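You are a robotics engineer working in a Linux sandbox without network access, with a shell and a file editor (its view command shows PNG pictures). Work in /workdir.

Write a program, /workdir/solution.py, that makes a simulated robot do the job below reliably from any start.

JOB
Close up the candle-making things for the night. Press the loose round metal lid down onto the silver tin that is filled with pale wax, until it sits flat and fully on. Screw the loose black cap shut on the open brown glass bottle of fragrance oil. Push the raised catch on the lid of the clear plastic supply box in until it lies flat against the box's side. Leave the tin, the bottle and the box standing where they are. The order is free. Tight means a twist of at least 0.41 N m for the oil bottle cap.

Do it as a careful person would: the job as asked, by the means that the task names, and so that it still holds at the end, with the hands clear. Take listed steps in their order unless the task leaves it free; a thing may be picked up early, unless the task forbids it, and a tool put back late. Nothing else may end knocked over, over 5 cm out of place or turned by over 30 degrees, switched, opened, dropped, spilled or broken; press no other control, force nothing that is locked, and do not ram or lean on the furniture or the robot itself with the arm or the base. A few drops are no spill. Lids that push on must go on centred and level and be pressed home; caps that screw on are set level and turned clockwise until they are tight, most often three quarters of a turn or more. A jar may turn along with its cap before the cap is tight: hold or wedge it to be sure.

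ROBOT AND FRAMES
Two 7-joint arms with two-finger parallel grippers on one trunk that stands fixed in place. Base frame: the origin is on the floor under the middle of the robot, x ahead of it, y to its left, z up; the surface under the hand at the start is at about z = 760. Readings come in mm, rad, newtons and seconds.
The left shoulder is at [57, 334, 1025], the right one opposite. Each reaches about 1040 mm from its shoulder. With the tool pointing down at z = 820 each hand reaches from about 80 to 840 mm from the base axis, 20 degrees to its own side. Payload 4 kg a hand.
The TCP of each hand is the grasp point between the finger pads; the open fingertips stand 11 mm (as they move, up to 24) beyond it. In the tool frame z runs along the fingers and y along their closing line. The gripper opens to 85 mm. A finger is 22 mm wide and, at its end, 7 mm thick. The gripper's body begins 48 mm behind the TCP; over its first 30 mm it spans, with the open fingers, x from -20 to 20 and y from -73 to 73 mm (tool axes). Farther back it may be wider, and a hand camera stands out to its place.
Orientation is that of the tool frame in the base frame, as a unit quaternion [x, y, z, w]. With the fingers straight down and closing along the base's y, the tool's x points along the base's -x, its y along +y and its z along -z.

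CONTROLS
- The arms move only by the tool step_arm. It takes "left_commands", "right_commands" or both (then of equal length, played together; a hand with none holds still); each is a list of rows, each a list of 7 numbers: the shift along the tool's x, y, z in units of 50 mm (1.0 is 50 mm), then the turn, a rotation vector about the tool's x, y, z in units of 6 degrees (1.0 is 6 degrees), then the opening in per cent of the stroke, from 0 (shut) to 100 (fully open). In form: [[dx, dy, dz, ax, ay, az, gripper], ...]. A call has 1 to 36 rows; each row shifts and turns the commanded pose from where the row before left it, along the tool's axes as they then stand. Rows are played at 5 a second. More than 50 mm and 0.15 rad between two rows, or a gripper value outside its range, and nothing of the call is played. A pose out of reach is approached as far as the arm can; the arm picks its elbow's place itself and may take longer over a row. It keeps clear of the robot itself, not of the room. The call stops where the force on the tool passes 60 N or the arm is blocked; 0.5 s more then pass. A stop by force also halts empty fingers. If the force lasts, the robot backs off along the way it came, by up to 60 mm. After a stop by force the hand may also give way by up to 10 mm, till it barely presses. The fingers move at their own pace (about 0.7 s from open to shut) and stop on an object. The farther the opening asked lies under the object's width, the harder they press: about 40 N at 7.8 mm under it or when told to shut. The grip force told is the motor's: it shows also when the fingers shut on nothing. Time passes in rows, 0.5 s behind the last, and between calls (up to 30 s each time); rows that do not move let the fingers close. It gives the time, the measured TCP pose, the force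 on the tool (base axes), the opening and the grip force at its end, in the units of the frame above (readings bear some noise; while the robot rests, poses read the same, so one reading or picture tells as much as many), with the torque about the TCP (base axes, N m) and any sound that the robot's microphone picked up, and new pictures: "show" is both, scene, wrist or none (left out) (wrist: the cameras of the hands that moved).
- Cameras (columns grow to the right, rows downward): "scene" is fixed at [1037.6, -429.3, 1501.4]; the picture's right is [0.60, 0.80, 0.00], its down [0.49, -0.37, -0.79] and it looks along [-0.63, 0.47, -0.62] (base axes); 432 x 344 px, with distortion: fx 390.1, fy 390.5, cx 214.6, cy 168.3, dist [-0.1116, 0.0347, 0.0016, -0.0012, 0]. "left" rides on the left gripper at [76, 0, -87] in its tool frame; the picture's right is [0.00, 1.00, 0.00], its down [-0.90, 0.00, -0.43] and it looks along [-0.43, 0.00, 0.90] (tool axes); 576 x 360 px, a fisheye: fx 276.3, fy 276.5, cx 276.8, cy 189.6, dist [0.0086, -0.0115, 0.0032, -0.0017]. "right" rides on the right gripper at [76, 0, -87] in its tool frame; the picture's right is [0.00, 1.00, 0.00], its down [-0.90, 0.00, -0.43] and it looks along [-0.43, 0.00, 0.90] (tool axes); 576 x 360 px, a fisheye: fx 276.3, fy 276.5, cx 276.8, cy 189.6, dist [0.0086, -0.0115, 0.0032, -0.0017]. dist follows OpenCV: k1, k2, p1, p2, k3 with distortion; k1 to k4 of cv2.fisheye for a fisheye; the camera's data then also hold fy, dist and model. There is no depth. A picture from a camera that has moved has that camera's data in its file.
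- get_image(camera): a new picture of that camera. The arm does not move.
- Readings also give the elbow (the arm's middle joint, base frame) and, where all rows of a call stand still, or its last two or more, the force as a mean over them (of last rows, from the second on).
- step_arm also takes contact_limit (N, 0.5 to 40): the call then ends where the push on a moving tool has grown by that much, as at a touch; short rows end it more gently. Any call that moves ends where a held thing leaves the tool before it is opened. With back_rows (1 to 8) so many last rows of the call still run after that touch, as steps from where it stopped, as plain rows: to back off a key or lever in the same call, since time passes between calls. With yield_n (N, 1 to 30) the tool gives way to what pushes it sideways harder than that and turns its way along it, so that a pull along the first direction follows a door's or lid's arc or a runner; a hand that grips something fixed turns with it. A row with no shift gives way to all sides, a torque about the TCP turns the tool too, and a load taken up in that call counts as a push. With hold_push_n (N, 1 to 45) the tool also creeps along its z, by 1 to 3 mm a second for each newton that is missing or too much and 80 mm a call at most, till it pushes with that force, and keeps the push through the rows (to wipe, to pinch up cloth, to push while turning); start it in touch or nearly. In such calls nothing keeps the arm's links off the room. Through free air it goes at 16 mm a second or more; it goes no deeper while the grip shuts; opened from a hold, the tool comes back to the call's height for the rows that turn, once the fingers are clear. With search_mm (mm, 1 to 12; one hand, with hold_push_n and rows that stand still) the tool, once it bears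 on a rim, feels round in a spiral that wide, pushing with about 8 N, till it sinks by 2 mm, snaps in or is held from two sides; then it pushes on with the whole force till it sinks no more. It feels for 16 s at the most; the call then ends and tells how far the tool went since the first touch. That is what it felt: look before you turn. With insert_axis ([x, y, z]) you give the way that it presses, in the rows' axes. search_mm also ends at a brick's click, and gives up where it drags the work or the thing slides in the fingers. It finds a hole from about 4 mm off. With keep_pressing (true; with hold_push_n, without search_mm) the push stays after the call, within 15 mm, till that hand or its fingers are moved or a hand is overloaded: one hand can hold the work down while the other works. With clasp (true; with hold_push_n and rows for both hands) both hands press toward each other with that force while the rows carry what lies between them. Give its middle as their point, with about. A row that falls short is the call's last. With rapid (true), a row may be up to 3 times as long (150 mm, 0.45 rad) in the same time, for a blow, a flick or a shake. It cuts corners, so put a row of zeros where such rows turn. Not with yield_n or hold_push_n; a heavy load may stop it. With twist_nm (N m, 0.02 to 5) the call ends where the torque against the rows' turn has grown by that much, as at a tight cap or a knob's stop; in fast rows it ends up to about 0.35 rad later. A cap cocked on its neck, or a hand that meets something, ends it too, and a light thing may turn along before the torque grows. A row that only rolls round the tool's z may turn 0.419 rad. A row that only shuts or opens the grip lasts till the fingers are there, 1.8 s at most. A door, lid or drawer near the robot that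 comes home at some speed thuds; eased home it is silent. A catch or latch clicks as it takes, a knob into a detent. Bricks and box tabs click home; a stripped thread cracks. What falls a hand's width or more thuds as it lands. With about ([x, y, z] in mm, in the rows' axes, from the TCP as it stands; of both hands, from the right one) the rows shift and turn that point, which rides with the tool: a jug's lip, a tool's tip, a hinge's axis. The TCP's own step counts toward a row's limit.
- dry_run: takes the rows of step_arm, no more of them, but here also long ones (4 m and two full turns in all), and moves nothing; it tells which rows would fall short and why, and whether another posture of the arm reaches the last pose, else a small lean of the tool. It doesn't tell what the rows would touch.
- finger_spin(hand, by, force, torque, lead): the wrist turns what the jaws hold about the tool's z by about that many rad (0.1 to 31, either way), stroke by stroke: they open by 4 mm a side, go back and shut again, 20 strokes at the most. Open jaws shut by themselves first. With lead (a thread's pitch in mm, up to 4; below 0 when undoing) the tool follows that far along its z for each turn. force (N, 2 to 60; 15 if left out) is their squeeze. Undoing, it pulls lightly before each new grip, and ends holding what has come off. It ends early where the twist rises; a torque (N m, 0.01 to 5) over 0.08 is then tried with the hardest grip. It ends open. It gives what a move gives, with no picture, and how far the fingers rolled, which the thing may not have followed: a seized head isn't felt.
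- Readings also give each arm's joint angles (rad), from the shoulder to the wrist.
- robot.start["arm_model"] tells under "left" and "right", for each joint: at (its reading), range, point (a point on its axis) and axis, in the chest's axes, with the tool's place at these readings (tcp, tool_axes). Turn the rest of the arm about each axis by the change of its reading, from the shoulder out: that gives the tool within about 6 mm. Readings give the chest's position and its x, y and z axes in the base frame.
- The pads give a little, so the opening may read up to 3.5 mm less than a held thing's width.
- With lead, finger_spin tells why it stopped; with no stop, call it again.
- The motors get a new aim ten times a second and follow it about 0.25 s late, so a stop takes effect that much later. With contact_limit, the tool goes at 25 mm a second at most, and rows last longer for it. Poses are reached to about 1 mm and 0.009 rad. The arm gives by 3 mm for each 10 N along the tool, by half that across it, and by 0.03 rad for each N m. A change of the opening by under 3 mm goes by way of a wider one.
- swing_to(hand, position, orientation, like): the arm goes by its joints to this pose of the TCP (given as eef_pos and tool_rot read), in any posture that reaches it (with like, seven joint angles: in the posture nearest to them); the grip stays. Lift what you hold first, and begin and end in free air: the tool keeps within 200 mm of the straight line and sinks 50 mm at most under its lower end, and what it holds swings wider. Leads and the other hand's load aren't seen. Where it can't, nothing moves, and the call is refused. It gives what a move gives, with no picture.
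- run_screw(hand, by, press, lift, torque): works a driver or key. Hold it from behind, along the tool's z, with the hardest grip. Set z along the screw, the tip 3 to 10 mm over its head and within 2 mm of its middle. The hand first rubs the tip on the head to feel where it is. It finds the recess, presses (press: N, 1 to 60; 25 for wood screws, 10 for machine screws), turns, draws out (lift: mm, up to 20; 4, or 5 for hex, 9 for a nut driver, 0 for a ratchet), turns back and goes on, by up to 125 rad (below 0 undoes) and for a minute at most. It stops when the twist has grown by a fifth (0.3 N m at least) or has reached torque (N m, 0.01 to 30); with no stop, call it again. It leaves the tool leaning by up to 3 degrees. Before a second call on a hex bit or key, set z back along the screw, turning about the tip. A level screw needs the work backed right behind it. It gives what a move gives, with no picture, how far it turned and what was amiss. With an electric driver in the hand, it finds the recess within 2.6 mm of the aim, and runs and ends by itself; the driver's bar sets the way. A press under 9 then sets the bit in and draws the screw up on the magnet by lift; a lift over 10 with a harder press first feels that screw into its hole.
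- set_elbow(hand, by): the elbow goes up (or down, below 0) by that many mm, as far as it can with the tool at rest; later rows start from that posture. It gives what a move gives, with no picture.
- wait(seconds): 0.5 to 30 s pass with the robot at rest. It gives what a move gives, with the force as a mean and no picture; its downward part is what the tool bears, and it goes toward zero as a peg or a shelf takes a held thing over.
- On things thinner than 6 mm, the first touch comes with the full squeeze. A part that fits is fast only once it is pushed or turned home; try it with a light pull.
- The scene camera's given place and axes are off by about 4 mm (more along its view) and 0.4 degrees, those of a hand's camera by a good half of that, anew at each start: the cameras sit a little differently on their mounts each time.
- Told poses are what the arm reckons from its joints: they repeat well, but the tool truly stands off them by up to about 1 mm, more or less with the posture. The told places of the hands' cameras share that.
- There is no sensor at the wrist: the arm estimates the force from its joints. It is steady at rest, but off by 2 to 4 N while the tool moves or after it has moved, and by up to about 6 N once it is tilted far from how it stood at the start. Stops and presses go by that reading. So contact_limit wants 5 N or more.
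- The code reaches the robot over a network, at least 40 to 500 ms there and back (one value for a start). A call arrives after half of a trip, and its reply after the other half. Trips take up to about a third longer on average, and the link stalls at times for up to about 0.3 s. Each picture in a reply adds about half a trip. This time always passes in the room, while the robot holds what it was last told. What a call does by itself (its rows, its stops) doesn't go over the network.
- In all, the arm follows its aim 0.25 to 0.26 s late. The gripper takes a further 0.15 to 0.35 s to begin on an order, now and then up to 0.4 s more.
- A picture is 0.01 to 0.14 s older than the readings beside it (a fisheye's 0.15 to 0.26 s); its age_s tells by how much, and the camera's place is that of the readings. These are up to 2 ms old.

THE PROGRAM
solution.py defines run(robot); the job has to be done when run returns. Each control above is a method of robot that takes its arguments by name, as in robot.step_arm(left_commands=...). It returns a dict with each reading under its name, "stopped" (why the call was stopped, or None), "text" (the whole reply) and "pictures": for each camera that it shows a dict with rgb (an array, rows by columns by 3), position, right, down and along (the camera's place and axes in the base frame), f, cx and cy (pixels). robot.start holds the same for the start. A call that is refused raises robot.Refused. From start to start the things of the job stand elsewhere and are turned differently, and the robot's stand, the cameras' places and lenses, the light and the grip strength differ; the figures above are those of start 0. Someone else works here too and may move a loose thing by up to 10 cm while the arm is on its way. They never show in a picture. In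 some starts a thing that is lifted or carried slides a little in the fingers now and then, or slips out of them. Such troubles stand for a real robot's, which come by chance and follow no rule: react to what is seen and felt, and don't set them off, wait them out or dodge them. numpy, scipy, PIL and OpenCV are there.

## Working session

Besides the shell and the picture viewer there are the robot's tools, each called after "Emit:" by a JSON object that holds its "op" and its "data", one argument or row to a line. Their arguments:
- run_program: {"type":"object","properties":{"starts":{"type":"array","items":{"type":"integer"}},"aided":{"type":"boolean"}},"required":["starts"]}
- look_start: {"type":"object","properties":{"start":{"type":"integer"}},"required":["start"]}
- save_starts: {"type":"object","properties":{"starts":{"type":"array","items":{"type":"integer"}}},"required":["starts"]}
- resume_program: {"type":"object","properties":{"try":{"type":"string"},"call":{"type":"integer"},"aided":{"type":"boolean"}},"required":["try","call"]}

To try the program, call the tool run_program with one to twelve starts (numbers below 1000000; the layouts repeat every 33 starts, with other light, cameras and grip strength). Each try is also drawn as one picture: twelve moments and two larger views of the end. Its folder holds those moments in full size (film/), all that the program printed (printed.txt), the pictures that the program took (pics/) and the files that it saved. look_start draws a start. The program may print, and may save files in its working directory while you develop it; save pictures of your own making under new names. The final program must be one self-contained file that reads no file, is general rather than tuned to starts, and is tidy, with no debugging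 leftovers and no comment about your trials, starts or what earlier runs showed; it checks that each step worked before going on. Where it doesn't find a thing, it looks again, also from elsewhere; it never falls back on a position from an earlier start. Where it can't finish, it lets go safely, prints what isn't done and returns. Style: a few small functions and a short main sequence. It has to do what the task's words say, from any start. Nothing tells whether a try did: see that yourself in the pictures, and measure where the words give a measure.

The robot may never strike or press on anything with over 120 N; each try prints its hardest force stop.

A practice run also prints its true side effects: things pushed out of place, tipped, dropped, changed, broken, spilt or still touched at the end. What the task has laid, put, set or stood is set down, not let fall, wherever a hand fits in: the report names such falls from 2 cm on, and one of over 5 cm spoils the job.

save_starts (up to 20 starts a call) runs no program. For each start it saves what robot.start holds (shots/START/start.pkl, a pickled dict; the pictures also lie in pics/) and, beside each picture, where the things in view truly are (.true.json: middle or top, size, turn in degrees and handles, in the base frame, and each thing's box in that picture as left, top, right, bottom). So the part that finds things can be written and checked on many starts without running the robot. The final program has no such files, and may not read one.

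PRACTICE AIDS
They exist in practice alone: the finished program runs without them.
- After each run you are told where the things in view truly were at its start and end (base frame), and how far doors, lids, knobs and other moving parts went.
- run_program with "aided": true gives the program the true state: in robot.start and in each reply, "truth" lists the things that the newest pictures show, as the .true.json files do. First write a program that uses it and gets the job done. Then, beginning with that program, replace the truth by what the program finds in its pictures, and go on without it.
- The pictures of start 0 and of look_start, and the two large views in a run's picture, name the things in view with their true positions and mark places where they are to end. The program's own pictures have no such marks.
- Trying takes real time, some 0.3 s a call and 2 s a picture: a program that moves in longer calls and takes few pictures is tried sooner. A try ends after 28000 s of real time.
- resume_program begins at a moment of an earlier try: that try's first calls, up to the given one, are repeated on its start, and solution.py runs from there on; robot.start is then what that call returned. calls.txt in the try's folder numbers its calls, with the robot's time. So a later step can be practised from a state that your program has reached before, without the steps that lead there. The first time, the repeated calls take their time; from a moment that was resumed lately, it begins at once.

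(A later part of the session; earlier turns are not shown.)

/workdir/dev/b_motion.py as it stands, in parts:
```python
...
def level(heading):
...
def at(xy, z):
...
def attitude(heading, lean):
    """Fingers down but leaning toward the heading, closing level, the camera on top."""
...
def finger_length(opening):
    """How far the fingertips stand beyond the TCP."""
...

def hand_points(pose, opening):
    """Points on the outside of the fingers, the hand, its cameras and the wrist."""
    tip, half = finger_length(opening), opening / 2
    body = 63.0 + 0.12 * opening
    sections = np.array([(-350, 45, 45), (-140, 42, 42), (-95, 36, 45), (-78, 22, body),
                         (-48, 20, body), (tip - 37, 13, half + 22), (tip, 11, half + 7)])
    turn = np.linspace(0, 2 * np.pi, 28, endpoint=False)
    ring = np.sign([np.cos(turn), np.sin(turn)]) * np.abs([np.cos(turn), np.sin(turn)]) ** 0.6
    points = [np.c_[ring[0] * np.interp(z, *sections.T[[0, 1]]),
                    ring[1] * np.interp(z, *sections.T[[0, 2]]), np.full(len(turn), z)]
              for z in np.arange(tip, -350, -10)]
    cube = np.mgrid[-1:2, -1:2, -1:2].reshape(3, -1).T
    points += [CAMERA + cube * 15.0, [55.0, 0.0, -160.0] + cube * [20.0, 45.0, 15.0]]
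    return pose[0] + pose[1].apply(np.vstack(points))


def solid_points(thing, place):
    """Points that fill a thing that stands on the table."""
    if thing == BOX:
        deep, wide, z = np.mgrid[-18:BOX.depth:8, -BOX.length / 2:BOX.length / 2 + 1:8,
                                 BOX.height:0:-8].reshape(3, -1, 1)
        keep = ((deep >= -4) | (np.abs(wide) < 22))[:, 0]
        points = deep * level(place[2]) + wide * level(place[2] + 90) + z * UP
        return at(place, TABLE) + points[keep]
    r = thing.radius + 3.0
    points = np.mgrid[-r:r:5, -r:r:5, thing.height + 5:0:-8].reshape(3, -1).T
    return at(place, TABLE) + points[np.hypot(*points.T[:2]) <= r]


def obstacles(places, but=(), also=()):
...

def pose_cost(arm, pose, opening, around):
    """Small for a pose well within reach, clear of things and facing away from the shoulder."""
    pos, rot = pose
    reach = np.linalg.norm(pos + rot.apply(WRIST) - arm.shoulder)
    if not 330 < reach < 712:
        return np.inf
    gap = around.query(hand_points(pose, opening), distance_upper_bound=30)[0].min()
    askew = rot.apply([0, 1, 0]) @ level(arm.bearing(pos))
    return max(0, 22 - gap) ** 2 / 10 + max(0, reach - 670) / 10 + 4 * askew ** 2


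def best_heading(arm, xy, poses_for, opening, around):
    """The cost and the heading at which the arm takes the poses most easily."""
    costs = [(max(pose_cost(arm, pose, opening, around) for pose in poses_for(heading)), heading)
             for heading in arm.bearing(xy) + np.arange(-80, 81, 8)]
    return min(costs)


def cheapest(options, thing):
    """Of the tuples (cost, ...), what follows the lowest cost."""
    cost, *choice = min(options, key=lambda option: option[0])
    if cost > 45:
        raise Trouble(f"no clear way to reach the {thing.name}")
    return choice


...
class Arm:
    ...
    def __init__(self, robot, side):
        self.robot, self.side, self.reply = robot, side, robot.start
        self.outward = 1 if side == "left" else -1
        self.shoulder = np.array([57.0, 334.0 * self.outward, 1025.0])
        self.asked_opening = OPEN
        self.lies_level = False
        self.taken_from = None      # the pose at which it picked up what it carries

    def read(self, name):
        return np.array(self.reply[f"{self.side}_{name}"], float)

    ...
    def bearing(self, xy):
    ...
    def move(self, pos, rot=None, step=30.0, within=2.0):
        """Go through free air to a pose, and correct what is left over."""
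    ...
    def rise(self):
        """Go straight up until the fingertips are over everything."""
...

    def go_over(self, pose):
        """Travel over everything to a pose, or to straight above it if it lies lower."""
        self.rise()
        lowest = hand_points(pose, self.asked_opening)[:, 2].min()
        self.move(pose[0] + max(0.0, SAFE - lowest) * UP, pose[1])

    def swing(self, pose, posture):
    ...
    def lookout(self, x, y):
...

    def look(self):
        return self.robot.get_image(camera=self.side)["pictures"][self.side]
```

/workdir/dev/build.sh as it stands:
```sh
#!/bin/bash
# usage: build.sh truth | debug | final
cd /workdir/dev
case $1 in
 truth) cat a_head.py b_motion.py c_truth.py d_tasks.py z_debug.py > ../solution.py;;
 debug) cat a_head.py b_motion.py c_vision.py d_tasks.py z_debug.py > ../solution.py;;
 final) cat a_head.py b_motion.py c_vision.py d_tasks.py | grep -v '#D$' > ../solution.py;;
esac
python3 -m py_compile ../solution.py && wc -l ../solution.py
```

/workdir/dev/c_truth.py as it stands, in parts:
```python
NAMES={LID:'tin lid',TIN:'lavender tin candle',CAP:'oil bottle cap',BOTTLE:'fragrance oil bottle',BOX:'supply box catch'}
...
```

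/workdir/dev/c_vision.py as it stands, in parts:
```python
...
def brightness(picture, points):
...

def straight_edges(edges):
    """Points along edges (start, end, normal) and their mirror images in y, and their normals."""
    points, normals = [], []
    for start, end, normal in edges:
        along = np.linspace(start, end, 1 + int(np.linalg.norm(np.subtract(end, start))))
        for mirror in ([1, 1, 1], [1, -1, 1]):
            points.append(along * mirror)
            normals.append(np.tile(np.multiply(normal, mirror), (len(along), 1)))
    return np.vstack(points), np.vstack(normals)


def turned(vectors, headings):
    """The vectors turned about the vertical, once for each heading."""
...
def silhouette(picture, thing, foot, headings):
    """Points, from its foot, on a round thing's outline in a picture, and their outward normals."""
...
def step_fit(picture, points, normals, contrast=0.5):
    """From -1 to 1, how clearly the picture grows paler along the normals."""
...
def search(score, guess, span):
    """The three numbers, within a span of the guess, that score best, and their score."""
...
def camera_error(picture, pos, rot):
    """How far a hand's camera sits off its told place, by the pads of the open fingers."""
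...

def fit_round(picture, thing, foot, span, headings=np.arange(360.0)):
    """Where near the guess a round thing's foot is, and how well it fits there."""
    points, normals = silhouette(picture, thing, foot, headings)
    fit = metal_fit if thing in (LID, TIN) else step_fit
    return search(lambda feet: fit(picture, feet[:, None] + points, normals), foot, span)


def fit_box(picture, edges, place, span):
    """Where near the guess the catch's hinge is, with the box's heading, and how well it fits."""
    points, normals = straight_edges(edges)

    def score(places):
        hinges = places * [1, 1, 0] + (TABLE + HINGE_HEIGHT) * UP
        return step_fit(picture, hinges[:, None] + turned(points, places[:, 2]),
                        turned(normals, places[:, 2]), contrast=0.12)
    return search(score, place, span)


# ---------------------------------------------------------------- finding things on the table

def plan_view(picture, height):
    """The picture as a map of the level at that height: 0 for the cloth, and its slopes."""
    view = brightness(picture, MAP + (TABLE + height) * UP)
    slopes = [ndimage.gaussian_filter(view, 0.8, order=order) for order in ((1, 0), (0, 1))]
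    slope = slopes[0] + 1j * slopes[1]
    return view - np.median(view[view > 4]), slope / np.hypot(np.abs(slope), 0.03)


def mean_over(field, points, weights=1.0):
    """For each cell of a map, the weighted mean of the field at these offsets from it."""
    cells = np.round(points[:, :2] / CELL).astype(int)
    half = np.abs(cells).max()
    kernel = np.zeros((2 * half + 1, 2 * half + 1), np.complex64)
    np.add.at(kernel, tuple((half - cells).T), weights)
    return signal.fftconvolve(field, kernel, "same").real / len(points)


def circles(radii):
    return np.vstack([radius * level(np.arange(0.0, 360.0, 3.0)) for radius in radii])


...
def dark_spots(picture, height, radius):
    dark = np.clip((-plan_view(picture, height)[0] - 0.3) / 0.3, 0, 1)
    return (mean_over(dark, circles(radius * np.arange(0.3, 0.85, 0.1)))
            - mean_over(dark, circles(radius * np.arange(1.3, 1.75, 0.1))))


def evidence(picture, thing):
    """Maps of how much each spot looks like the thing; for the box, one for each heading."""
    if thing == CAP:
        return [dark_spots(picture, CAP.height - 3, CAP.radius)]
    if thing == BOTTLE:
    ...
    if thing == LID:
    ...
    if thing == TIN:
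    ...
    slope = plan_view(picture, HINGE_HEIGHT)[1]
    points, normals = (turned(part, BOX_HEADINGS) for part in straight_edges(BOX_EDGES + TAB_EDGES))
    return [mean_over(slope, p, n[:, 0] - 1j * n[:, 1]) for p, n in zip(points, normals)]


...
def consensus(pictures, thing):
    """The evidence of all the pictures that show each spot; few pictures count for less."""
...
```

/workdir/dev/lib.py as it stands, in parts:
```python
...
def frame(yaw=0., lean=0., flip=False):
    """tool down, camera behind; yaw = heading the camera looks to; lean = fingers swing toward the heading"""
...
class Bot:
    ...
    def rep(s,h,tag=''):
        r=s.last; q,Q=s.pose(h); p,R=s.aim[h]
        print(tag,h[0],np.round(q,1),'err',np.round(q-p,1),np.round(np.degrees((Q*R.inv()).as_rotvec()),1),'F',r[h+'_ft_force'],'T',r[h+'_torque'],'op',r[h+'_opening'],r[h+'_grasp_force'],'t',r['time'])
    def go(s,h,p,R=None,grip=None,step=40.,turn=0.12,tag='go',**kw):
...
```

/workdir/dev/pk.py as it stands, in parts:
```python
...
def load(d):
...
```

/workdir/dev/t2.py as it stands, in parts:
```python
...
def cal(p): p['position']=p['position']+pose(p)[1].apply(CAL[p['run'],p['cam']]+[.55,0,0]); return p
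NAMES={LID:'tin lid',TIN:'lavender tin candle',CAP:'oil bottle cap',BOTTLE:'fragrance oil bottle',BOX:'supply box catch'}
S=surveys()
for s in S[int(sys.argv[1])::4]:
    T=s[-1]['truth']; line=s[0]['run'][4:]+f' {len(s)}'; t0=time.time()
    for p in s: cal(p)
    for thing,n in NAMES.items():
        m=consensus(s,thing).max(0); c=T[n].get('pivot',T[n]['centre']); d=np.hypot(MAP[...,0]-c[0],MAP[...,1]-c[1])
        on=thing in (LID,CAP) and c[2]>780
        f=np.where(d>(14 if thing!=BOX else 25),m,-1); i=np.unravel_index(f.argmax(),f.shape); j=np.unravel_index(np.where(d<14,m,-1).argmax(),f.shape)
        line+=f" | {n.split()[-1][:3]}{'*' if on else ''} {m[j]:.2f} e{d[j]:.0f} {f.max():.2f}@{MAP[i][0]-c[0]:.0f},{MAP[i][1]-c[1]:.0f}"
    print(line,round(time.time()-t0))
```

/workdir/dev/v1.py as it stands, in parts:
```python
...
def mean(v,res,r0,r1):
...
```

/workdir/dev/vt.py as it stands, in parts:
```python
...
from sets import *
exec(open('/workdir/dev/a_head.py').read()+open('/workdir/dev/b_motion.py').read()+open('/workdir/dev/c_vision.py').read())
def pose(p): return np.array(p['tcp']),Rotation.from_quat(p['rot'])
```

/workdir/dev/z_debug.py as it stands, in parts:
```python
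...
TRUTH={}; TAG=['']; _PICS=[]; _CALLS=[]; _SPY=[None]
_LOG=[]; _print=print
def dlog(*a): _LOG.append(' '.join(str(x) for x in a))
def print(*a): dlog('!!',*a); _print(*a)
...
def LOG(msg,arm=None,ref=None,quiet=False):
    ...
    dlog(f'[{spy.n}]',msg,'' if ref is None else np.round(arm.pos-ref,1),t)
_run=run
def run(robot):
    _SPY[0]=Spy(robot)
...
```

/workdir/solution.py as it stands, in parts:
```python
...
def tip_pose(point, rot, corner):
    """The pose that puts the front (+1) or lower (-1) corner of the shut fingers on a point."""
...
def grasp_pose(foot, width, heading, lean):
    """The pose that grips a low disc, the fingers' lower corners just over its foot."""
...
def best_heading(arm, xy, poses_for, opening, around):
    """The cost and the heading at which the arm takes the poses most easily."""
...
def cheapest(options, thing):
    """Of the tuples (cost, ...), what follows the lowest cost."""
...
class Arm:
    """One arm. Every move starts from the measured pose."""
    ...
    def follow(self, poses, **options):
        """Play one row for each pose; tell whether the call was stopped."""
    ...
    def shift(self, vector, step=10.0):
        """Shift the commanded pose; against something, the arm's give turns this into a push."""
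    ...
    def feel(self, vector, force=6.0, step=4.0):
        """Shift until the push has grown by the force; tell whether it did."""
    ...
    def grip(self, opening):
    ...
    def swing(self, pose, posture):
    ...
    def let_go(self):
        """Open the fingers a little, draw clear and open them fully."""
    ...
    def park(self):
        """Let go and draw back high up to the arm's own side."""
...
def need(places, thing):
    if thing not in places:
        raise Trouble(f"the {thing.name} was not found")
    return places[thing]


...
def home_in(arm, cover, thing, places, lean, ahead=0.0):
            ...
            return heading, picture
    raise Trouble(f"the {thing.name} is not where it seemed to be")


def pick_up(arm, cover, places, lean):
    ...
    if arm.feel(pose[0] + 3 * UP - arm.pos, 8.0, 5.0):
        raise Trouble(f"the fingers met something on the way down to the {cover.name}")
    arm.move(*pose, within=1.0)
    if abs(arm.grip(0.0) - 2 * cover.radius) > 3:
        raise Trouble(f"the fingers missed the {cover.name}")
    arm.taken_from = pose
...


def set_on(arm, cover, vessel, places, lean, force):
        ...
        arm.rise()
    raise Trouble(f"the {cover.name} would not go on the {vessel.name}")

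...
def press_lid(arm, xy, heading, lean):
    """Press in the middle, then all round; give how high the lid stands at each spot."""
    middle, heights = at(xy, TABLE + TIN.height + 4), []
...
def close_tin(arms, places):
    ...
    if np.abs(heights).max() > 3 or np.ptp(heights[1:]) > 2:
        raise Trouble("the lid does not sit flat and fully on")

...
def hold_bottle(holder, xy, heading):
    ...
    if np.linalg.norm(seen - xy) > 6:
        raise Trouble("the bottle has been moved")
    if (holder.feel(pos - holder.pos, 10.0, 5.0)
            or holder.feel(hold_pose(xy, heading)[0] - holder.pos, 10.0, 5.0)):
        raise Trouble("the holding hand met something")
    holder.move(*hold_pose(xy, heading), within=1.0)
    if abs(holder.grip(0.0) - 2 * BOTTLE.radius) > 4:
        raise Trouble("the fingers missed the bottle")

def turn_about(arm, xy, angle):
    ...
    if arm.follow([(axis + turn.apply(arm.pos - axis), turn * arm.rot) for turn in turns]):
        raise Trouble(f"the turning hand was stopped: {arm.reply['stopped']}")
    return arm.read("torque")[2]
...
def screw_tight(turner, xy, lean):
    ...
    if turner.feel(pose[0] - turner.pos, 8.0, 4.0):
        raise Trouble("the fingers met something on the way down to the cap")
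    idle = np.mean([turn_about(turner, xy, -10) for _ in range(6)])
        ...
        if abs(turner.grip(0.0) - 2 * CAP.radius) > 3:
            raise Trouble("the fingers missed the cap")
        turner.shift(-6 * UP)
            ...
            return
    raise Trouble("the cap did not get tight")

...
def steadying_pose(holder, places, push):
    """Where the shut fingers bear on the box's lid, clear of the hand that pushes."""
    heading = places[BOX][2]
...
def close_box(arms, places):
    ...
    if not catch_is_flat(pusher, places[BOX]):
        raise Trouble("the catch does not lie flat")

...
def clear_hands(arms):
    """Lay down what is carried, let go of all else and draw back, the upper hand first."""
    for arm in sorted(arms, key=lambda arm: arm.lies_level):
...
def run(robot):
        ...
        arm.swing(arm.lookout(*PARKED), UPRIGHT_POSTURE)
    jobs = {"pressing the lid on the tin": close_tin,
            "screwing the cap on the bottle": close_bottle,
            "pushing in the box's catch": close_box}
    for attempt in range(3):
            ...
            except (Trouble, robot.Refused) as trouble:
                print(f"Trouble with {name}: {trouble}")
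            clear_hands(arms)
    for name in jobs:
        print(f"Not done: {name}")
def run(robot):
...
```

```bash
cd /workdir/dev; cat plan_test.py | head -60; cp -r /workdir/dev /workdir/dev_bak1
cat > a_head.py <<'E'
"""Close up the candle-making things: lid on the tin, cap on the bottle, catch in."""
from collections import namedtuple
from functools import lru_cache

import cv2
import numpy as np
from scipy import ndimage, signal, spatial
from scipy.spatial.transform import Rotation

# Lengths are in mm, angles in degrees, forces in N and twists in N m.
# A thing's place is (x, y, heading); that of the box is at the hinge of its catch.
# Rings are the (radius, height) of the circles that can form a round thing's outline.
Round = namedtuple("Round", "name radius height rings")
LID = Round("tin lid", 35.5, 12.0, ((34.0, 1.0), (33.5, 9.0)))
TIN = Round("tin", 32.0, 44.0, ((32.0, 1.0), (32.0, 44.0)))
CAP = Round("bottle cap", 15.0, 12.0, ((14.5, 0.5), (14.3, 11.5)))
BOTTLE = Round("oil bottle", 20.0, 80.0, ((19.6, 1.0), (19.6, 52.0), (12.0, 80.0)))
BOX = namedtuple("Box", "name length depth height")("supply box", 200.0, 130.0, 75.0)
HINGE_HEIGHT = 52.0

# Edges as (start, end, normal toward the paler side), mirrored in y. Those of the box are
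# measured from the hinge, x into the box; those of the open fingers' pads in the tool frame.
BOX_EDGES = [((-3, 20, 0), (-3, 34, 0), (1, 0, 0)), ((-2, 35, 0), (1, 35, 0), (0, -1, 0)),
             ((1.5, 38, 0), (1.5, 80, 0), (1, 0, 0)), ((5, 0, 0), (5, 80, 0), (-1, 0, 0)),
             ((-16, 18.5, 0), (-5, 18.5, 0), (0, -1, 0)), ((-17.5, 0, 0), (-17.5, 17, 0), (1, 0, 0))]
PAD_EDGES = [((-10.4, 42.5, -24), (-10.4, 42.5, 7), (-1, 0, 0)),
             ((11.6, 42.5, -24), (11.6, 42.5, 7), (1, 0, 0)),
             ((-7, 42.5, 10.5), (8, 42.5, 10.5), (0, 0, 1.5)),
             ((11.6, 43.5, -27), (11.6, 49.5, -27), (0, 0, 1))]

CELL = 1.5                   # of the map on which things are looked for
MAP = np.moveaxis(np.mgrid[430:1000:CELL, -480:560:CELL, 0:1][..., 0], 0, -1)
BOX_HEADINGS = np.arange(-40.0, 41.0, 5.0)
LEAST_EVIDENCE = {TIN: 0.4, BOX: 0.35, BOTTLE: 0.5, LID: 0.45, CAP: 0.66}
LEAST_FIT = {TIN: 0.36, BOX: 0.6, BOTTLE: 0.55, LID: 0.38, CAP: 0.55}

TABLE = 760.0
SAFE = TABLE + 100.0         # fingertips and what they carry travel at this height
UP = np.array([0.0, 0.0, 1.0])
OPEN = 85.0
CAMERA = np.array([76.0, 0.0, -87.0])    # this and the next two are in the tool frame
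WRIST = np.array([0.0, 0.0, -309.5])
HAND_BLOCKS = [np.s_[-57:-36:10, -18:19:9, -114:-77:9], np.s_[37:98:10, -18:19:9, -110:-77:8],
               np.s_[37:77:13, -46:47:11.5, -158:-135:11]]
PARKED = (480.0, 320.0)
LOOKOUTS = [[(510.0, 60.0), (640.0, 140.0), PARKED],
            [(430.0, 140.0), (590.0, 30.0), (620.0, 320.0), PARKED]]
UPRIGHT_POSTURE = [0.1, 0.6, -0.4, 1.3, 0.4, 0.8, -0.4]
LEVEL_POSTURE = [0.0, 1.2, -0.5, 1.8, 0.3, -1.2, 0.3]
STROKE = 45                  # how far the cap is turned with each grip


class Trouble(Exception):
    """A step did not work out; it may be tried again."""
E
python3 - <<'E'
s=open('b_motion.py').read()
a=s.index('def hand_points'); b=s.index('def solid_points')
s=s[:a]+'''@lru_cache(None)
def hand_shape(opening):
    """Points on the outside of the fingers, the hand, its cameras and the wrist."""
    tip, half, knuckles = finger_length(opening), opening / 2, 63.0 + 0.12 * opening
    z, half_x, half_y = np.transpose([
        (-350, 45, 45), (-145, 38, 38), (-98, 38, 42), (-78, 22, knuckles), (-48, 20, knuckles),
        (tip - 40, 14, min(73, half + 33)), (tip - 12, 11, half + 8), (tip, 11, half + 7)])
    ring = level(np.arange(0.0, 360.0, 10.0))
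    ring = np.sign(ring) * np.abs(ring) ** 0.6
    sections = [ring * [np.interp(height, z, half_x), np.interp(height, z, half_y), 0] + height * UP
                for height in np.arange(tip, -350, -8)]
    return np.vstack(sections + [np.mgrid[block].reshape(3, -1).T for block in HAND_BLOCKS])


def hand_points(pose, opening):
    return pose[0] + pose[1].apply(hand_shape(opening))


'''+s[b:]
a=s.index('def pose_cost'); b=s.index('def best_heading')
s=s[:a]+'''def crowding(pose, opening, around):
    """0 for a hand that is well clear of what is around it, and without bound where it touches."""
    gap = around.query(hand_points(pose, opening), distance_upper_bound=30)[0].min()
    return max(0, 22 - gap) ** 2 / 10 if gap > 4 else np.inf


def pose_cost(arm, pose, opening, around):
    """Small for a pose well within reach, clear of things and facing away from the shoulder."""
    pos, rot = pose
    reach = np.linalg.norm(pos + rot.apply(WRIST) - arm.shoulder)
    if not 330 < reach < 712:
        return np.inf
    askew = rot.apply([0, 1, 0]) @ level(arm.bearing(pos))
    return crowding(pose, opening, around) + max(0, reach - 670) / 10 + 4 * askew ** 2


'''+s[b:]
s=s.replace('''    cost, *choice = min(options, key=lambda option: option[0])
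    if cost > 45:''','''    cost, *choice = min(options, key=lambda option: option[0])
    if cost == np.inf:''')
s=s.replace('''        self.taken_from = None      # the pose at which it picked up what it carries
''','''        self.taken_from = None      # the pose at which it picked up what it carries
        self.camera_errors = []
        self.partner = None
''')
s=s.replace('''    def go_over(self, pose):
        """Travel over everything to a pose, or to straight above it if it lies lower."""
        self.rise()
        lowest = hand_points(pose, self.asked_opening)[:, 2].min()
        self.move(pose[0] + max(0.0, SAFE - lowest) * UP, pose[1])
''','''    def go_over(self, pose, height=SAFE):
        """Travel over everything to a pose, or to straight above it if it lies lower."""
        self.rise()
        lowest = hand_points(pose, self.asked_opening)[:, 2].min()
        self.move(pose[0] + max(0.0, height - lowest) * UP, pose[1])
''')
a=s.index('    def look(self)')
s=s[:a]+'''    def look(self):
        """A picture from the hand, with the camera's place put right by the sight of the fingers."""
        picture = dict(self.robot.get_image(camera=self.side)["pictures"][self.side])
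        if self.asked_opening == OPEN:
            self.camera_errors.append(camera_error(picture, self.pos, self.rot))
        error = self.rot.apply(np.median(self.camera_errors, axis=0))
        return {**picture, "position": picture["position"] + error}

    def look_down(self, place, heading, lean, short=0.0):
        """A picture from travelling height, straight above a place or so far short of it."""
        rot = attitude(heading, lean)
        self.go_over((at(place, TABLE) - short * level(heading) - rot.apply(CAMERA), rot))
        return self.look()
'''
open('b_motion.py','w').write(s)

s=open('c_vision.py').read()
s=s.replace('''    dark = np.clip((-plan_view(picture, height)[0] - 0.3) / 0.3, 0, 1)''','''    dark = np.clip((-plan_view(picture, height)[0] - 0.4) / 0.5, 0, 1)''')
s=s.replace('straight_edges(BOX_EDGES + TAB_EDGES)','straight_edges(BOX_EDGES)')
a=s.index('def fit_round'); b=s.index('# ---------------------------------------------------------------- finding things on the table')
s=s[:a]+'''def fit_round(picture, thing, foot, span, headings=np.arange(360.0)):
    """Where, within a span of the guess, a round thing's foot is; None if it is not there."""
    points, normals = silhouette(picture, thing, foot, headings)
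    fit_of = metal_fit if thing in (LID, TIN) else step_fit
    found, fit = search(lambda feet: fit_of(picture, feet[:, None] + points, normals), foot, span)
    SEEN(thing, foot, found, fit, span, len(headings))  #D
    return found if fit > LEAST_FIT[thing] else None


def fit_box(picture, place):
    """The exact place of the box, from close above its catch."""
    points, normals = straight_edges(BOX_EDGES)

    def score(places):
        hinges = places * [1, 1, 0] + (TABLE + HINGE_HEIGHT) * UP
        return step_fit(picture, hinges[:, None] + turned(points, places[:, 2]),
                        turned(normals, places[:, 2]), contrast=0.12)

    found, fit = search(score, place, (10, 16, 5))
    SEEN(BOX, place, found, fit)  #D
    if fit < LEAST_FIT[BOX]:
        raise Trouble("the box is not where it seemed to be")
    return found


def catch_stands_out(picture, place):
    """Whether the pale tab shows in front of the hinge, against the cloth on either side of it."""
    patch = np.mgrid[-11:-7:0.5, -4:4:0.5, 0:1].reshape(3, -1).T
    patches = np.array([turned(patch + [0, y, 0], place[2]) for y in (-26, -11, 11, 26)])
    shades = brightness(picture, at(place, TABLE + HINGE_HEIGHT) + patches).mean(axis=1)
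    dlog('   tab', round(shades[1:3].mean() - shades[::3].mean(), 2))  #D
    return shades[1:3].mean() - shades[::3].mean() > 0.2


def held_foot(picture, cover, expected, heading):
    """Where the foot of the cover between the fingers is: it may have slid down in them."""
    arcs = heading + np.r_[-70:71, 110:251]
    foot = fit_round(picture, cover, expected - 3 * UP, (6, 5, 8), arcs)
    if foot is None:
        raise Trouble(f"the {cover.name} does not sit in the fingers as it should")
    if cover == CAP and foot[2] > expected[2] - 3:    # it looks too small to tell a lesser slide
        sight = foot - picture["position"]
        foot += sight * (expected[2] - foot[2]) / sight[2]
    return foot


def bottle_ahead(picture, place, heading):
    """Whether the dark cap and neck show at their place, seen from the side."""
    columns = [np.linspace((-8, y, 62), (-8, y, 82), 20) for y in (-7, 7)]
    points = at(place, TABLE) + np.array([turned(column, heading) for column in columns])
    dlog('   ahead', (np.percentile(brightness(picture, points), 75, axis=1) - usual_brightness(picture)).round(2))  #D
    return np.percentile(brightness(picture, points), 75, axis=1).max() < usual_brightness(picture) - 0.4


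'''+s[b:]
s=s.replace('''def straight_edges(edges)''','''def usual_brightness(picture):
    grey = np.log(picture["rgb"].mean(axis=-1) + 10)
    return np.median(grey[grey > 4.3])


def straight_edges(edges)''')
s=s.replace("view - np.median(view[view > 4]), slope","view - usual_brightness(picture), slope")
s+='''

def locate(pictures):
    """The places of the things that can be made out, each outside of those found before it."""
    places = {}
    for thing, least in LEAST_EVIDENCE.items():
        gaps = obstacles(places).query(MAP + (TABLE + 6) * UP, distance_upper_bound=11)[0]
        scores = consensus(pictures, thing) * (gaps > 10)
        turn, row, column = np.unravel_index(scores.argmax(), scores.shape)
        FOUND(thing, MAP[row, column], scores)  #D
        if scores.max() > least:
            places[thing] = at(MAP[row, column], BOX_HEADINGS[turn] if thing == BOX else 0.0)
    return places


def survey(first, *wanted):
    """Look over the table with both hands, and from further places if something is missing."""
    pictures = []
    for spots in LOOKOUTS:
        for arm in (first, first.partner):
            for spot in spots:
                arm.move(*arm.lookout(*spot), step=45.0, within=5.0)
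                TAG[0] = 'survey'  #D
                pictures.append(arm.look())
        places = locate(pictures)
        if {TIN, BOTTLE, BOX, *wanted} <= set(places):
            break
    return places
'''
open('c_vision.py','w').write(s)
E
```

```text
exec(open('solution.py').read())
import json,pickle,time
def layout(s):
    T={}
    for c in ['scene','left','right']:
        for t in json.load(open(f'shots/{s}/pics/000_{c}.true.json'))['things']: T[t['name']]=t
    pv=np.array(T['supply box catch']['pivot'][:2])
    return {TIN:np.array(T['lavender tin candle']['centre'][:2]),BOTTLE:np.array(T['fragrance oil bottle']['centre'][:2]),LID:pv+[-26,420],CAP:pv+[-26,250],BOX:np.r_[pv,0]}
class Rb: start={}
arms=[Arm(Rb,'left'),Arm(Rb,'right')]
print(attitude(0,25).apply(CAMERA),attitude(0,25).apply([0,1,0]))
for s in range(33):
    P=layout(s); t=time.time(); o=f'{s}'
    for c,v in((LID,TIN),(CAP,BOTTLE)):
        a,l=choose_carrier(arms,c,v,P); o+=f' | {a.side[0]} {l} '+' '.join(f'{x[0]:.0f}/{x[1]-a.bearing(P[t_]):.0f}' for t_ in (c,v) for x in [grasp_plan(a,c,t_,P,l)]); del P[c]
    h,hd,l=choose_holder(arms,P); o+=f' | hold {h.side[0]} {hd:.0f} {pose_cost(h,hold_pose(P[BOTTLE],hd),62.,obstacles(P,but=(BOTTLE,))):.0f} top {other(arms,h).bearing(P[BOTTLE]):.0f} lean {l} {time.time()-t:.1f}s'
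    print(o)
```

```bash
cd /workdir/dev; cat > d_tasks.py <<'E'


# ---------------------------------------------------------------- setting a cover on its vessel

def need(places, thing):
    if thing not in places:
        raise Trouble(f"the {thing.name} was not found")
    return places[thing]


def jaw_for(cover):
    return min(OPEN, 2 * cover.radius + 20)


def grasp_plan(arm, cover, thing, places, lean):
    """The cost and heading for holding the cover where it lies, or on and just short of its vessel."""
    def poses(heading):
        feet = [at(places[thing], TABLE)]
        if thing != cover:
            rim = feet[0] + thing.height * UP
            feet = [rim - 8 * UP, rim + 10 * UP - 25 * level(heading)]
        return [grasp_pose(foot, 2 * cover.radius, heading, lean) for foot in feet]

    return best_heading(arm, places[thing], poses, jaw_for(cover), obstacles(places, but=(cover, thing)))


def choose_carrier(arms, cover, vessel, places):
    options = [(max(grasp_plan(arm, cover, thing, places, lean)[0] for thing in (cover, vessel))
                + lean / 5, arm, lean) for arm in arms for lean in (20, 26, 32, 38)]
    return cheapest(options, cover)


def home_in(arm, cover, thing, places, lean):
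    """Look at the cover or its vessel from close above; seek it anew if it has been moved."""
    short = 0.0 if thing == cover else cover.radius - 3 + 3 * (lean - 20)
    for _ in range(4):
        before = need(places, thing)
        heading, = cheapest([grasp_plan(arm, cover, thing, places, lean)], thing)
        TAG[0] = 'inspect ' + NAMES[thing] + (' held' if thing != cover else '')  #D
        picture = arm.look_down(before, heading, lean, short)
        foot = fit_round(picture, thing, at(before, TABLE), (14, 14, 0))
        if foot is None:
            del places[thing]
            places.update(survey(arm, thing))
            continue
        places[thing] = at(foot, 0.0)
        if np.linalg.norm(places[thing] - before) < 8:
            return heading, picture
    raise Trouble(f"the {thing.name} is not where it seemed to be")


def pick_up(arm, cover, places, lean):
    heading, _ = home_in(arm, cover, cover, places, lean)
    pose = grasp_pose(at(places[cover], TABLE), 2 * cover.radius, heading, lean)
    arm.grip(jaw_for(cover))
    arm.go_over(pose)
    if arm.feel(pose[0] + 3 * UP - arm.pos, 8.0, 5.0):
        raise Trouble(f"the fingers met something on the way down to the {cover.name}")
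    arm.move(*pose, within=1.0)
    if abs(arm.grip(0.0) - 2 * cover.radius) > 3:
        raise Trouble(f"the fingers missed the {cover.name}")
    arm.taken_from = arm.pos, arm.rot
    LOG(f'gripped {arm.read("opening")}', arm, pose[0], True)  #D
    arm.rise()


def lower_onto(arm, cover, vessel, place, foot, heading):
    """Bring the cover, whose foot is known, down on the vessel; tell whether it sits there."""
    on_rim, rot = arm.pos + at(place, TABLE + vessel.height) - foot, arm.rot
    short_of_it = on_rim + 10 * UP - 25 * level(heading)
    arm.go_over((short_of_it, rot))
    arm.move(short_of_it, rot, step=15.0)
    TAG[0] = 'near ' + NAMES[vessel]  #D
    seen = fit_round(arm.look(), vessel, at(place, TABLE), (6, 6, 0), heading + np.arange(-75, 76))
    if seen is None or np.linalg.norm(seen - at(place, TABLE)) > 3.5:
        return False
    arm.move(on_rim + 8 * UP, rot, step=15.0, within=1.0)
    touched = arm.feel(-26 * UP, 6.0, 1.5)
    sunk = on_rim[2] - arm.pos[2]
    LOG(f'sunk {sunk:.1f} {touched}', arm, on_rim)  #D
    return touched and (3 if cover == CAP else -9) < sunk < 14


def set_on(arm, cover, vessel, places, lean):
    """Line the held cover up with its vessel, both seen in one picture, and leave it there."""
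    for _ in range(4):
        heading, picture = home_in(arm, cover, vessel, places, lean)
        expected = arm.pos - grasp_pose(np.zeros(3), 2 * cover.radius, heading, lean)[0]
        foot = held_foot(picture, cover, expected, heading)
        if lower_onto(arm, cover, vessel, places[vessel], foot, heading):
            arm.let_go()
            del places[cover]
            return
        arm.rise()
    raise Trouble(f"the {cover.name} would not go on the {vessel.name}")


def put_on(arms, cover, vessel):
    """Put the cover on its vessel, if it lies loose; give the places of the things."""
    places = survey(arms[0], cover)
    need(places, vessel)
    if cover in places:
        arm, lean = choose_carrier(arms, cover, vessel, places)
        dlog(cover.name, 'by', arm.side, lean)  #D
        pick_up(arm, cover, places, lean)
        set_on(arm, cover, vessel, places, lean)
    return places


# ---------------------------------------------------------------- the tin

def choose_presser(arms, places):
    top, around, options = at(places[TIN], TABLE + TIN.height), obstacles(places, but=(TIN,)), []
    for arm in arms:
        for lean in (8, 14, 20, 26, 32):
            cost, heading = best_heading(arm, top, lambda h: [tip_pose(top, attitude(h, lean), -1)],
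                                         0.0, around)
            options.append((cost + lean / 4, arm, heading, lean))
    return cheapest(options, TIN)


def press_lid(arm, place, heading, lean):
    """Press in the middle, then all round; give how high the lid stands at each spot."""
    middle, heights = at(place, TABLE + TIN.height + 4), []
    spots = [0 * UP] + [19 * level(heading + turn) for turn in (180, 90, 270, 0)]
    pos, rot = tip_pose(middle, attitude(heading, lean), -1)
    arm.grip(0.0)
    arm.go_over((pos, rot))
    arm.move(pos + 18 * UP, rot)
    if not arm.feel(-28 * UP, 6.0, 3.0):
        raise Trouble("there is no lid on the tin")
    for spot, force in zip(spots, (25.0, 15.0, 15.0, 15.0, 15.0)):
        if heights:
            arm.move(pos + spot + 14 * UP, rot)
        arm.feel(-(20 + force) * UP, force, 3.0)
        heights.append(arm.pos[2] - pos[2])
        arm.shift(12 * UP)
    arm.let_go()
    return np.array(heights)


def close_tin(arms):
    places = put_on(arms, LID, TIN)
    arm, heading, lean = choose_presser(arms, places)
    arm.partner.park()
    TAG[0] = 'inspect tin lid on'  #D
    picture = arm.look_down(places[TIN], heading, 20)
    foot = fit_round(picture, LID, at(places[TIN], TABLE + TIN.height - 5), (12, 12, 6))
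    if foot is None:
        raise Trouble("the lid is not on the tin")
    heights = press_lid(arm, foot, heading, lean)
    LOG(f'heights {arm.side} {lean} {np.round(heights, 1)}', arm)  #D
    if np.abs(heights).max() > 3 or np.ptp(heights[1:]) > 2:
        raise Trouble("the lid does not sit flat and fully on")


# ---------------------------------------------------------------- the bottle

def hold_pose(place, heading, back=0.0):
    """The nearly level hand whose fingertips take the bottle just under its shoulder."""
    rot = attitude(heading, 80)
    return at(place, TABLE + 45) - rot.apply([0, 0, 13.0 + back]), rot


def turn_pose(place, heading, lean):
    return grasp_pose(at(place, TABLE + BOTTLE.height - 10), 2 * CAP.radius, heading, lean)


@lru_cache(None)
def clash(heading, lean):
    """How crowded the turning hand is by a holding hand whose heading is 0."""
    holder = spatial.cKDTree(hand_points(hold_pose((0, 0), 0.0), 2 * BOTTLE.radius))
    return crowding(turn_pose((0, 0), heading, lean), 52.0, holder)


def choose_holder(arms, places):
    """The arm that holds the bottle and its heading; the other's heading and lean for each stroke."""
    place, around, options = places[BOTTLE], obstacles(places, but=(BOTTLE,)), []
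    for holder in arms:
        holds, turns = (15 * round(arm.bearing(place) / 15) + np.arange(-75, 76, step)
                        for arm, step in ((holder, 5), (holder.partner, 15)))
        hold_costs = [max(pose_cost(holder, hold_pose(place, heading, back), 62.0, around)
                          for back in (0, 40)) for heading in holds]
        for lean in (10, 16, 22, 28, 34, 40):
            turn_costs = [pose_cost(holder.partner, turn_pose(place, heading, lean), 44.0, around)
                          for heading in turns]
            for hold, hold_cost in zip(holds, hold_costs):
                costs = np.add(turn_costs, [clash(abs(heading - hold), lean) for heading in turns])
                strokes = np.lib.stride_tricks.sliding_window_view(costs, 1 + STROKE // 15).max(axis=1)
                options.append((hold_cost + strokes.min() + lean / 5, holder, hold,
                                turns[strokes.argmin()] + STROKE, lean))
    dlog('holder cost', round(min(o[0] for o in options), 1))  #D
    return cheapest(options, BOTTLE)


def hold_bottle(holder, place, heading):
    pos, rot = hold_pose(place, heading, 40)
    holder.grip(62.0)
    holder.swing((at(pos - 60 * level(heading), 1000.0), rot), LEVEL_POSTURE)
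    holder.go_over((pos, rot))
    TAG[0] = 'inspect fragrance oil bottle side'  #D
    if not bottle_ahead(holder.look(), place, heading):
        raise Trouble("the bottle has been moved")
    if (holder.feel(pos - holder.pos, 10.0, 5.0)
            or holder.feel(hold_pose(place, heading)[0] - holder.pos, 10.0, 5.0)):
        raise Trouble("the holding hand met something")
    holder.move(*hold_pose(place, heading), within=1.0)
    if abs(holder.grip(0.0) - 2 * BOTTLE.radius) > 4:
        raise Trouble("the fingers missed the bottle")


def turn_about(arm, place, angle):
    """Turn the hand about the upright axis through a place; give the twist that it then feels."""
    axis, count = at(place, 0.0), int(np.ceil(abs(angle) / 5.0))
    turns = [Rotation.from_euler("z", angle * k / count, degrees=True) for k in range(1, count + 1)]
    if arm.follow([(axis + turn.apply(arm.pos - axis), turn * arm.rot) for turn in turns]):
        raise Trouble(f"the turning hand was stopped: {arm.reply['stopped']}")
    return arm.read("torque")[2]


def stroke(turner, place, idle, twists):
    """Turn the gripped cap on, slowly once it resists; tell whether it has become tight."""
    left = STROKE
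    while left > 0:
        step = min(left, 5 if max(twists[-2:]) > 0.18 else 10)
        twists.append(turn_about(turner, place, -step) - idle)
        left -= step
        if np.mean(twists[-3:]) > 0.56 and min(twists[-3:]) > 0.45:
            return True
    return False


def screw_tight(turner, place, heading, lean):
    pose = turn_pose(place, heading, lean)
    turner.grip(44.0)
    turner.go_over(pose, SAFE + 80)
    if turner.feel(pose[0] - turner.pos, 8.0, 4.0):
        raise Trouble("the fingers met something on the way down to the cap")
    idle = np.mean([turn_about(turner, place, -STROKE / 6) for _ in range(6)])
    twists = [0.0, 0.0]
    for _ in range(16):
        turn_about(turner, place, STROKE)
        turner.move(*pose, within=1.0)
        if abs(turner.grip(0.0) - 2 * CAP.radius) > 3:
            raise Trouble("the fingers missed the cap")
        n, w, f = len(twists), turner.read('opening'), turner.read('grasp_force')  #D
        turner.shift(-6 * UP)
        tight = stroke(turner, place, idle, twists)
        LOG(f'stroke w {w} f {f} idle {idle:.2f} z {turner.pos[2]-pose[0][2]:.1f} F {turner.read("ft_force").round()} {np.round(twists[n:],2).tolist()}', turner, None, quiet=not tight)  #D
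        turner.shift(6 * UP)
        turner.grip(44.0)
        if tight:
            return
    raise Trouble("the cap did not get tight")


def close_bottle(arms):
    places = put_on(arms, CAP, BOTTLE)
    holder, hold_heading, turn_heading, lean = choose_holder(arms, places)
    dlog('hold by', holder.side, hold_heading, turn_heading, lean)  #D
    turner = holder.partner
    holder.park()
    TAG[0] = 'inspect fragrance oil bottle on'  #D
    picture = turner.look_down(places[BOTTLE], turner.bearing(places[BOTTLE]), max(20, lean))
    place = fit_round(picture, BOTTLE, at(places[BOTTLE], TABLE), (10, 10, 0))
    if place is None:
        raise Trouble("the bottle is not where it seemed to be")
    turner.park()
    hold_bottle(holder, place, hold_heading)
    screw_tight(turner, place, turn_heading, lean)


# ---------------------------------------------------------------- the box

def steadying_pose(holder, places, push):
    """Where the shut fingers bear on the box's lid, clear of the hand that pushes."""
    spot = at(places[BOX], TABLE + BOX.height) + turned(np.array([[75, 60 * holder.outward, 0]]), places[BOX][2])[0]
    pusher = [hand_points((push[0] + rise * UP, push[1]), 0.0) for rise in (0, 30, 60)]
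    around, options = obstacles(places, but=(BOX,), also=pusher), []
    for lean in (20, 30, 40, 50, 58):
        cost, heading = best_heading(holder, spot, lambda h: [tip_pose(spot, attitude(h, lean), -1)],
                                     0.0, around)
        options.append((cost + lean / 10, heading, lean))
    dlog('box held', holder.side, np.round(min(options), 1))  #D
    return tip_pose(spot, attitude(*cheapest(options, BOX)), -1)


def push_catch(pusher, places):
    """With the box held down by the other hand, fold the tab down and push it in."""
    holder, heading = pusher.partner, places[BOX][2]
    hinge, inward = at(places[BOX], TABLE + HINGE_HEIGHT), level(heading)
    push = tip_pose(hinge - 12 * inward - 11 * UP, attitude(heading, 12), +1)
    press = steadying_pose(holder, places, push)
    for arm, pose in ((pusher, push), (holder, press)):
        arm.grip(0.0)
        arm.go_over(pose)
    if not holder.feel(press[0] - 12 * UP - holder.pos, 6.0, 3.0):
        raise Trouble("there is no box under the steadying hand")
    LOG(f'box top {holder.pos[2]-press[0][2]:.1f}', holder, None, True)  #D
    holder.shift(-14 * UP, 4.0)
    pusher.feel(push[0] - pusher.pos, 10.0)
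    LOG('down', pusher, push[0], True)  #D
    pusher.feel(14 * inward, 8.0, 2.0)
    LOG('pushed', pusher, push[0], True)  #D
    pusher.shift(-15 * inward)
    holder.park()
    pusher.let_go()


def close_box(arms):
    places = survey(arms[0])
    need(places, BOX)
    pusher = min(arms, key=lambda arm: np.linalg.norm((places[BOX] - arm.shoulder)[:2]))
    for pushes in range(3):
        TAG[0] = 'inspect supply box catch' + (' after' if pushes else '')  #D
        picture = pusher.look_down(places[BOX], places[BOX][2], 20)
        places[BOX] = fit_box(picture, places[BOX])
        if pushes and not catch_stands_out(picture, places[BOX]):
            return
        push_catch(pusher, places)
    raise Trouble("the catch does not lie flat")


# ---------------------------------------------------------------- main sequence

def clear_hands(arms):
    """Lay down what is carried, let go of all else and draw back, the upper hand first."""
    for arm in sorted(arms, key=lambda arm: arm.lies_level):
        if arm.taken_from and arm.read("opening") > 10:
            arm.go_over(arm.taken_from)
            arm.feel(arm.taken_from[0] - arm.pos, 6.0)
        arm.park()


def run(robot):
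    arms = [Arm(robot, "left"), Arm(robot, "right")]
    for arm, partner in zip(arms, arms[::-1]):
        arm.partner = partner
        arm.swing(arm.lookout(*PARKED), UPRIGHT_POSTURE)
    jobs = {"pressing the lid on the tin": close_tin,
            "screwing the cap on the bottle": close_bottle,
            "pushing in the box's catch": close_box}
    for _ in range(3):
        for name, job in list(jobs.items()):
            try:
                job(arms)
                del jobs[name]
            except (Trouble, robot.Refused) as trouble:
                print(f"Trouble with {name}: {trouble}")
            clear_hands(arms)
    for name in jobs:
        print(f"Not done: {name}")
E
python3 - <<'E'
s=open('z_debug.py').read()
s=s.replace("_run=run\n",'''NAMES={LID:'tin lid',TIN:'lavender tin candle',CAP:'oil bottle cap',BOTTLE:'fragrance oil bottle',BOX:'supply box catch'}
def _true(thing):
    t=TRUTH.get(NAMES[thing])
    if t is None: return np.full(3,np.nan)
    if thing==BOX: return np.array([*t['pivot'][:2],np.degrees(np.arctan2(t['axis'][1],t['axis'][0]))-90])
    return np.array(t['centre'])-thing.height/2*UP
def SEEN(thing,guess,found,fit,span=None,n=0):
    dlog(f'   [{_SPY[0].n}] fit',thing.name,n,f'{fit:.2f}','moved',(found-guess).round(1),'err',(found-_true(thing)).round(1))
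def FOUND(thing,xy,scores):
    m=scores.max(0); far=m[np.linalg.norm(MAP-xy,axis=-1)>40].max()
    t=f"{thing.name.split()[-1]} {m.max():.2f}/{far:.2f} e{np.linalg.norm((xy-_true(thing))[:2]):.0f}" if TRUTH else f"{thing.name.split()[-1]} {m.max():.2f}/{far:.2f} {xy[:2].round()}"
    if thing==TIN: dlog('survey')
    _LOG[-1]+=' | '+t
_run=run
''')
open('z_debug.py','w').write(s)
E
./build.sh debug; cd ..; cat > dev/plan_test.py <<'E'
import sys
exec(open('/workdir/solution.py').read())
import json,pickle,time
def layout(s):
    T={}
    for c in ['scene','left','right']:
        for t in json.load(open(f'/workdir/shots/{s}/pics/000_{c}.true.json'))['things']: T[t['name']]=t
    pv=np.array(T['supply box catch']['pivot'][:2])
    return {TIN:at(T['lavender tin candle']['centre'],0),BOTTLE:at(T['fragrance oil bottle']['centre'],0),LID:at(pv+[-26,420],0),CAP:at(pv+[-26,250],0),BOX:np.r_[pv,0.]}
class Rb: start={}
arms=[Arm(Rb,'left'),Arm(Rb,'right')]; arms[0].partner=arms[1]; arms[1].partner=arms[0]
def plan(P):
    P=dict(P); o=''
    for c,v in((LID,TIN),(CAP,BOTTLE)):
        a,l=choose_carrier(arms,c,v,P); o+=f' | {a.side[0]} {l} '+' '.join(f'{x[0]:.0f}/{x[1]-a.bearing(P[t_]):.0f}' for t_ in (c,v) for x in [grasp_plan(a,c,t_,P,l)]); del P[c]
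    a,h,l=choose_presser(arms,P); o+=f' | press {a.side[0]} {l}'
    h,hd,th,l=choose_holder(arms,P); o+=f' | hold {h.side[0]} {hd}({hd-h.bearing(P[BOTTLE]):.0f}) c{pose_cost(h,hold_pose(P[BOTTLE],hd),62.,obstacles(P,but=(BOTTLE,))):.0f} top {th}({th-22-h.partner.bearing(P[BOTTLE]):.0f}) lean {l} {_LOG[-1][12:]}'
    return o
if __name__=='__main__':
    H=spatial.cKDTree(hand_points(hold_pose((0,0),0.),40.))
    for lean in (10,16,22,28,34,40): print(lean,[round(H.query(hand_points(turn_pose((0,0),h,lean),52.))[0].min()) for h in range(0,181,15)])
    for s in range(33):
        t=time.time(); print(s,plan(layout(s)),f'{time.time()-t:.1f}s')
E
python3 dev/plan_test.py
```

```text
926 ../solution.py
10 [8, 7, 8, 12, 5, 3, 4, 8, 11, 13, 14, 16, 17]
16 [3, 3, 5, 5, 3, 2, 4, 12, 12, 14, 16, 18, 19]
22 [2, 2, 5, 2, 3, 2, 5, 13, 12, 14, 17, 19, 19]
28 [1, 2, 2, 1, 2, 3, 9, 13, 12, 14, 17, 19, 19]
34 [2, 1, 1, 2, 1, 3, 11, 13, 13, 14, 17, 18, 19]
40 [1, 1, 1, 2, 2, 4, 11, 13, 13, 14, 16, 18, 18]Traceback (most recent call last):
  File "/workdir/dev/plan_test.py", line 23, in <module>
    t=time.time(); print(s,plan(layout(s)),f'{time.time()-t:.1f}s')
                           ~~~~^^^^^^^^^^^
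  File "/workdir/dev/plan_test.py", line 17, in plan
    h,hd,th,l=choose_holder(arms,P); o+=f' | hold {h.side[0]} {hd}({hd-h.bearing(P[BOTTLE]):.0f}) c{pose_cost(h,hold_pose(P[BOTTLE],hd),62.,obstacles(P,but=(BOTTLE,))):.0f} top {th}({th-22-h.partner.bearing(P[BOTTLE]):.0f}) lean {l} {_LOG[-1][12:]}'
              ~~~~~~~~~~~~~^^^^^^^^
  File "<string>", line 709, in choose_holder
  File "<string>", line 151, in cheapest
Trouble: no clear way to reach the oil bottle
```

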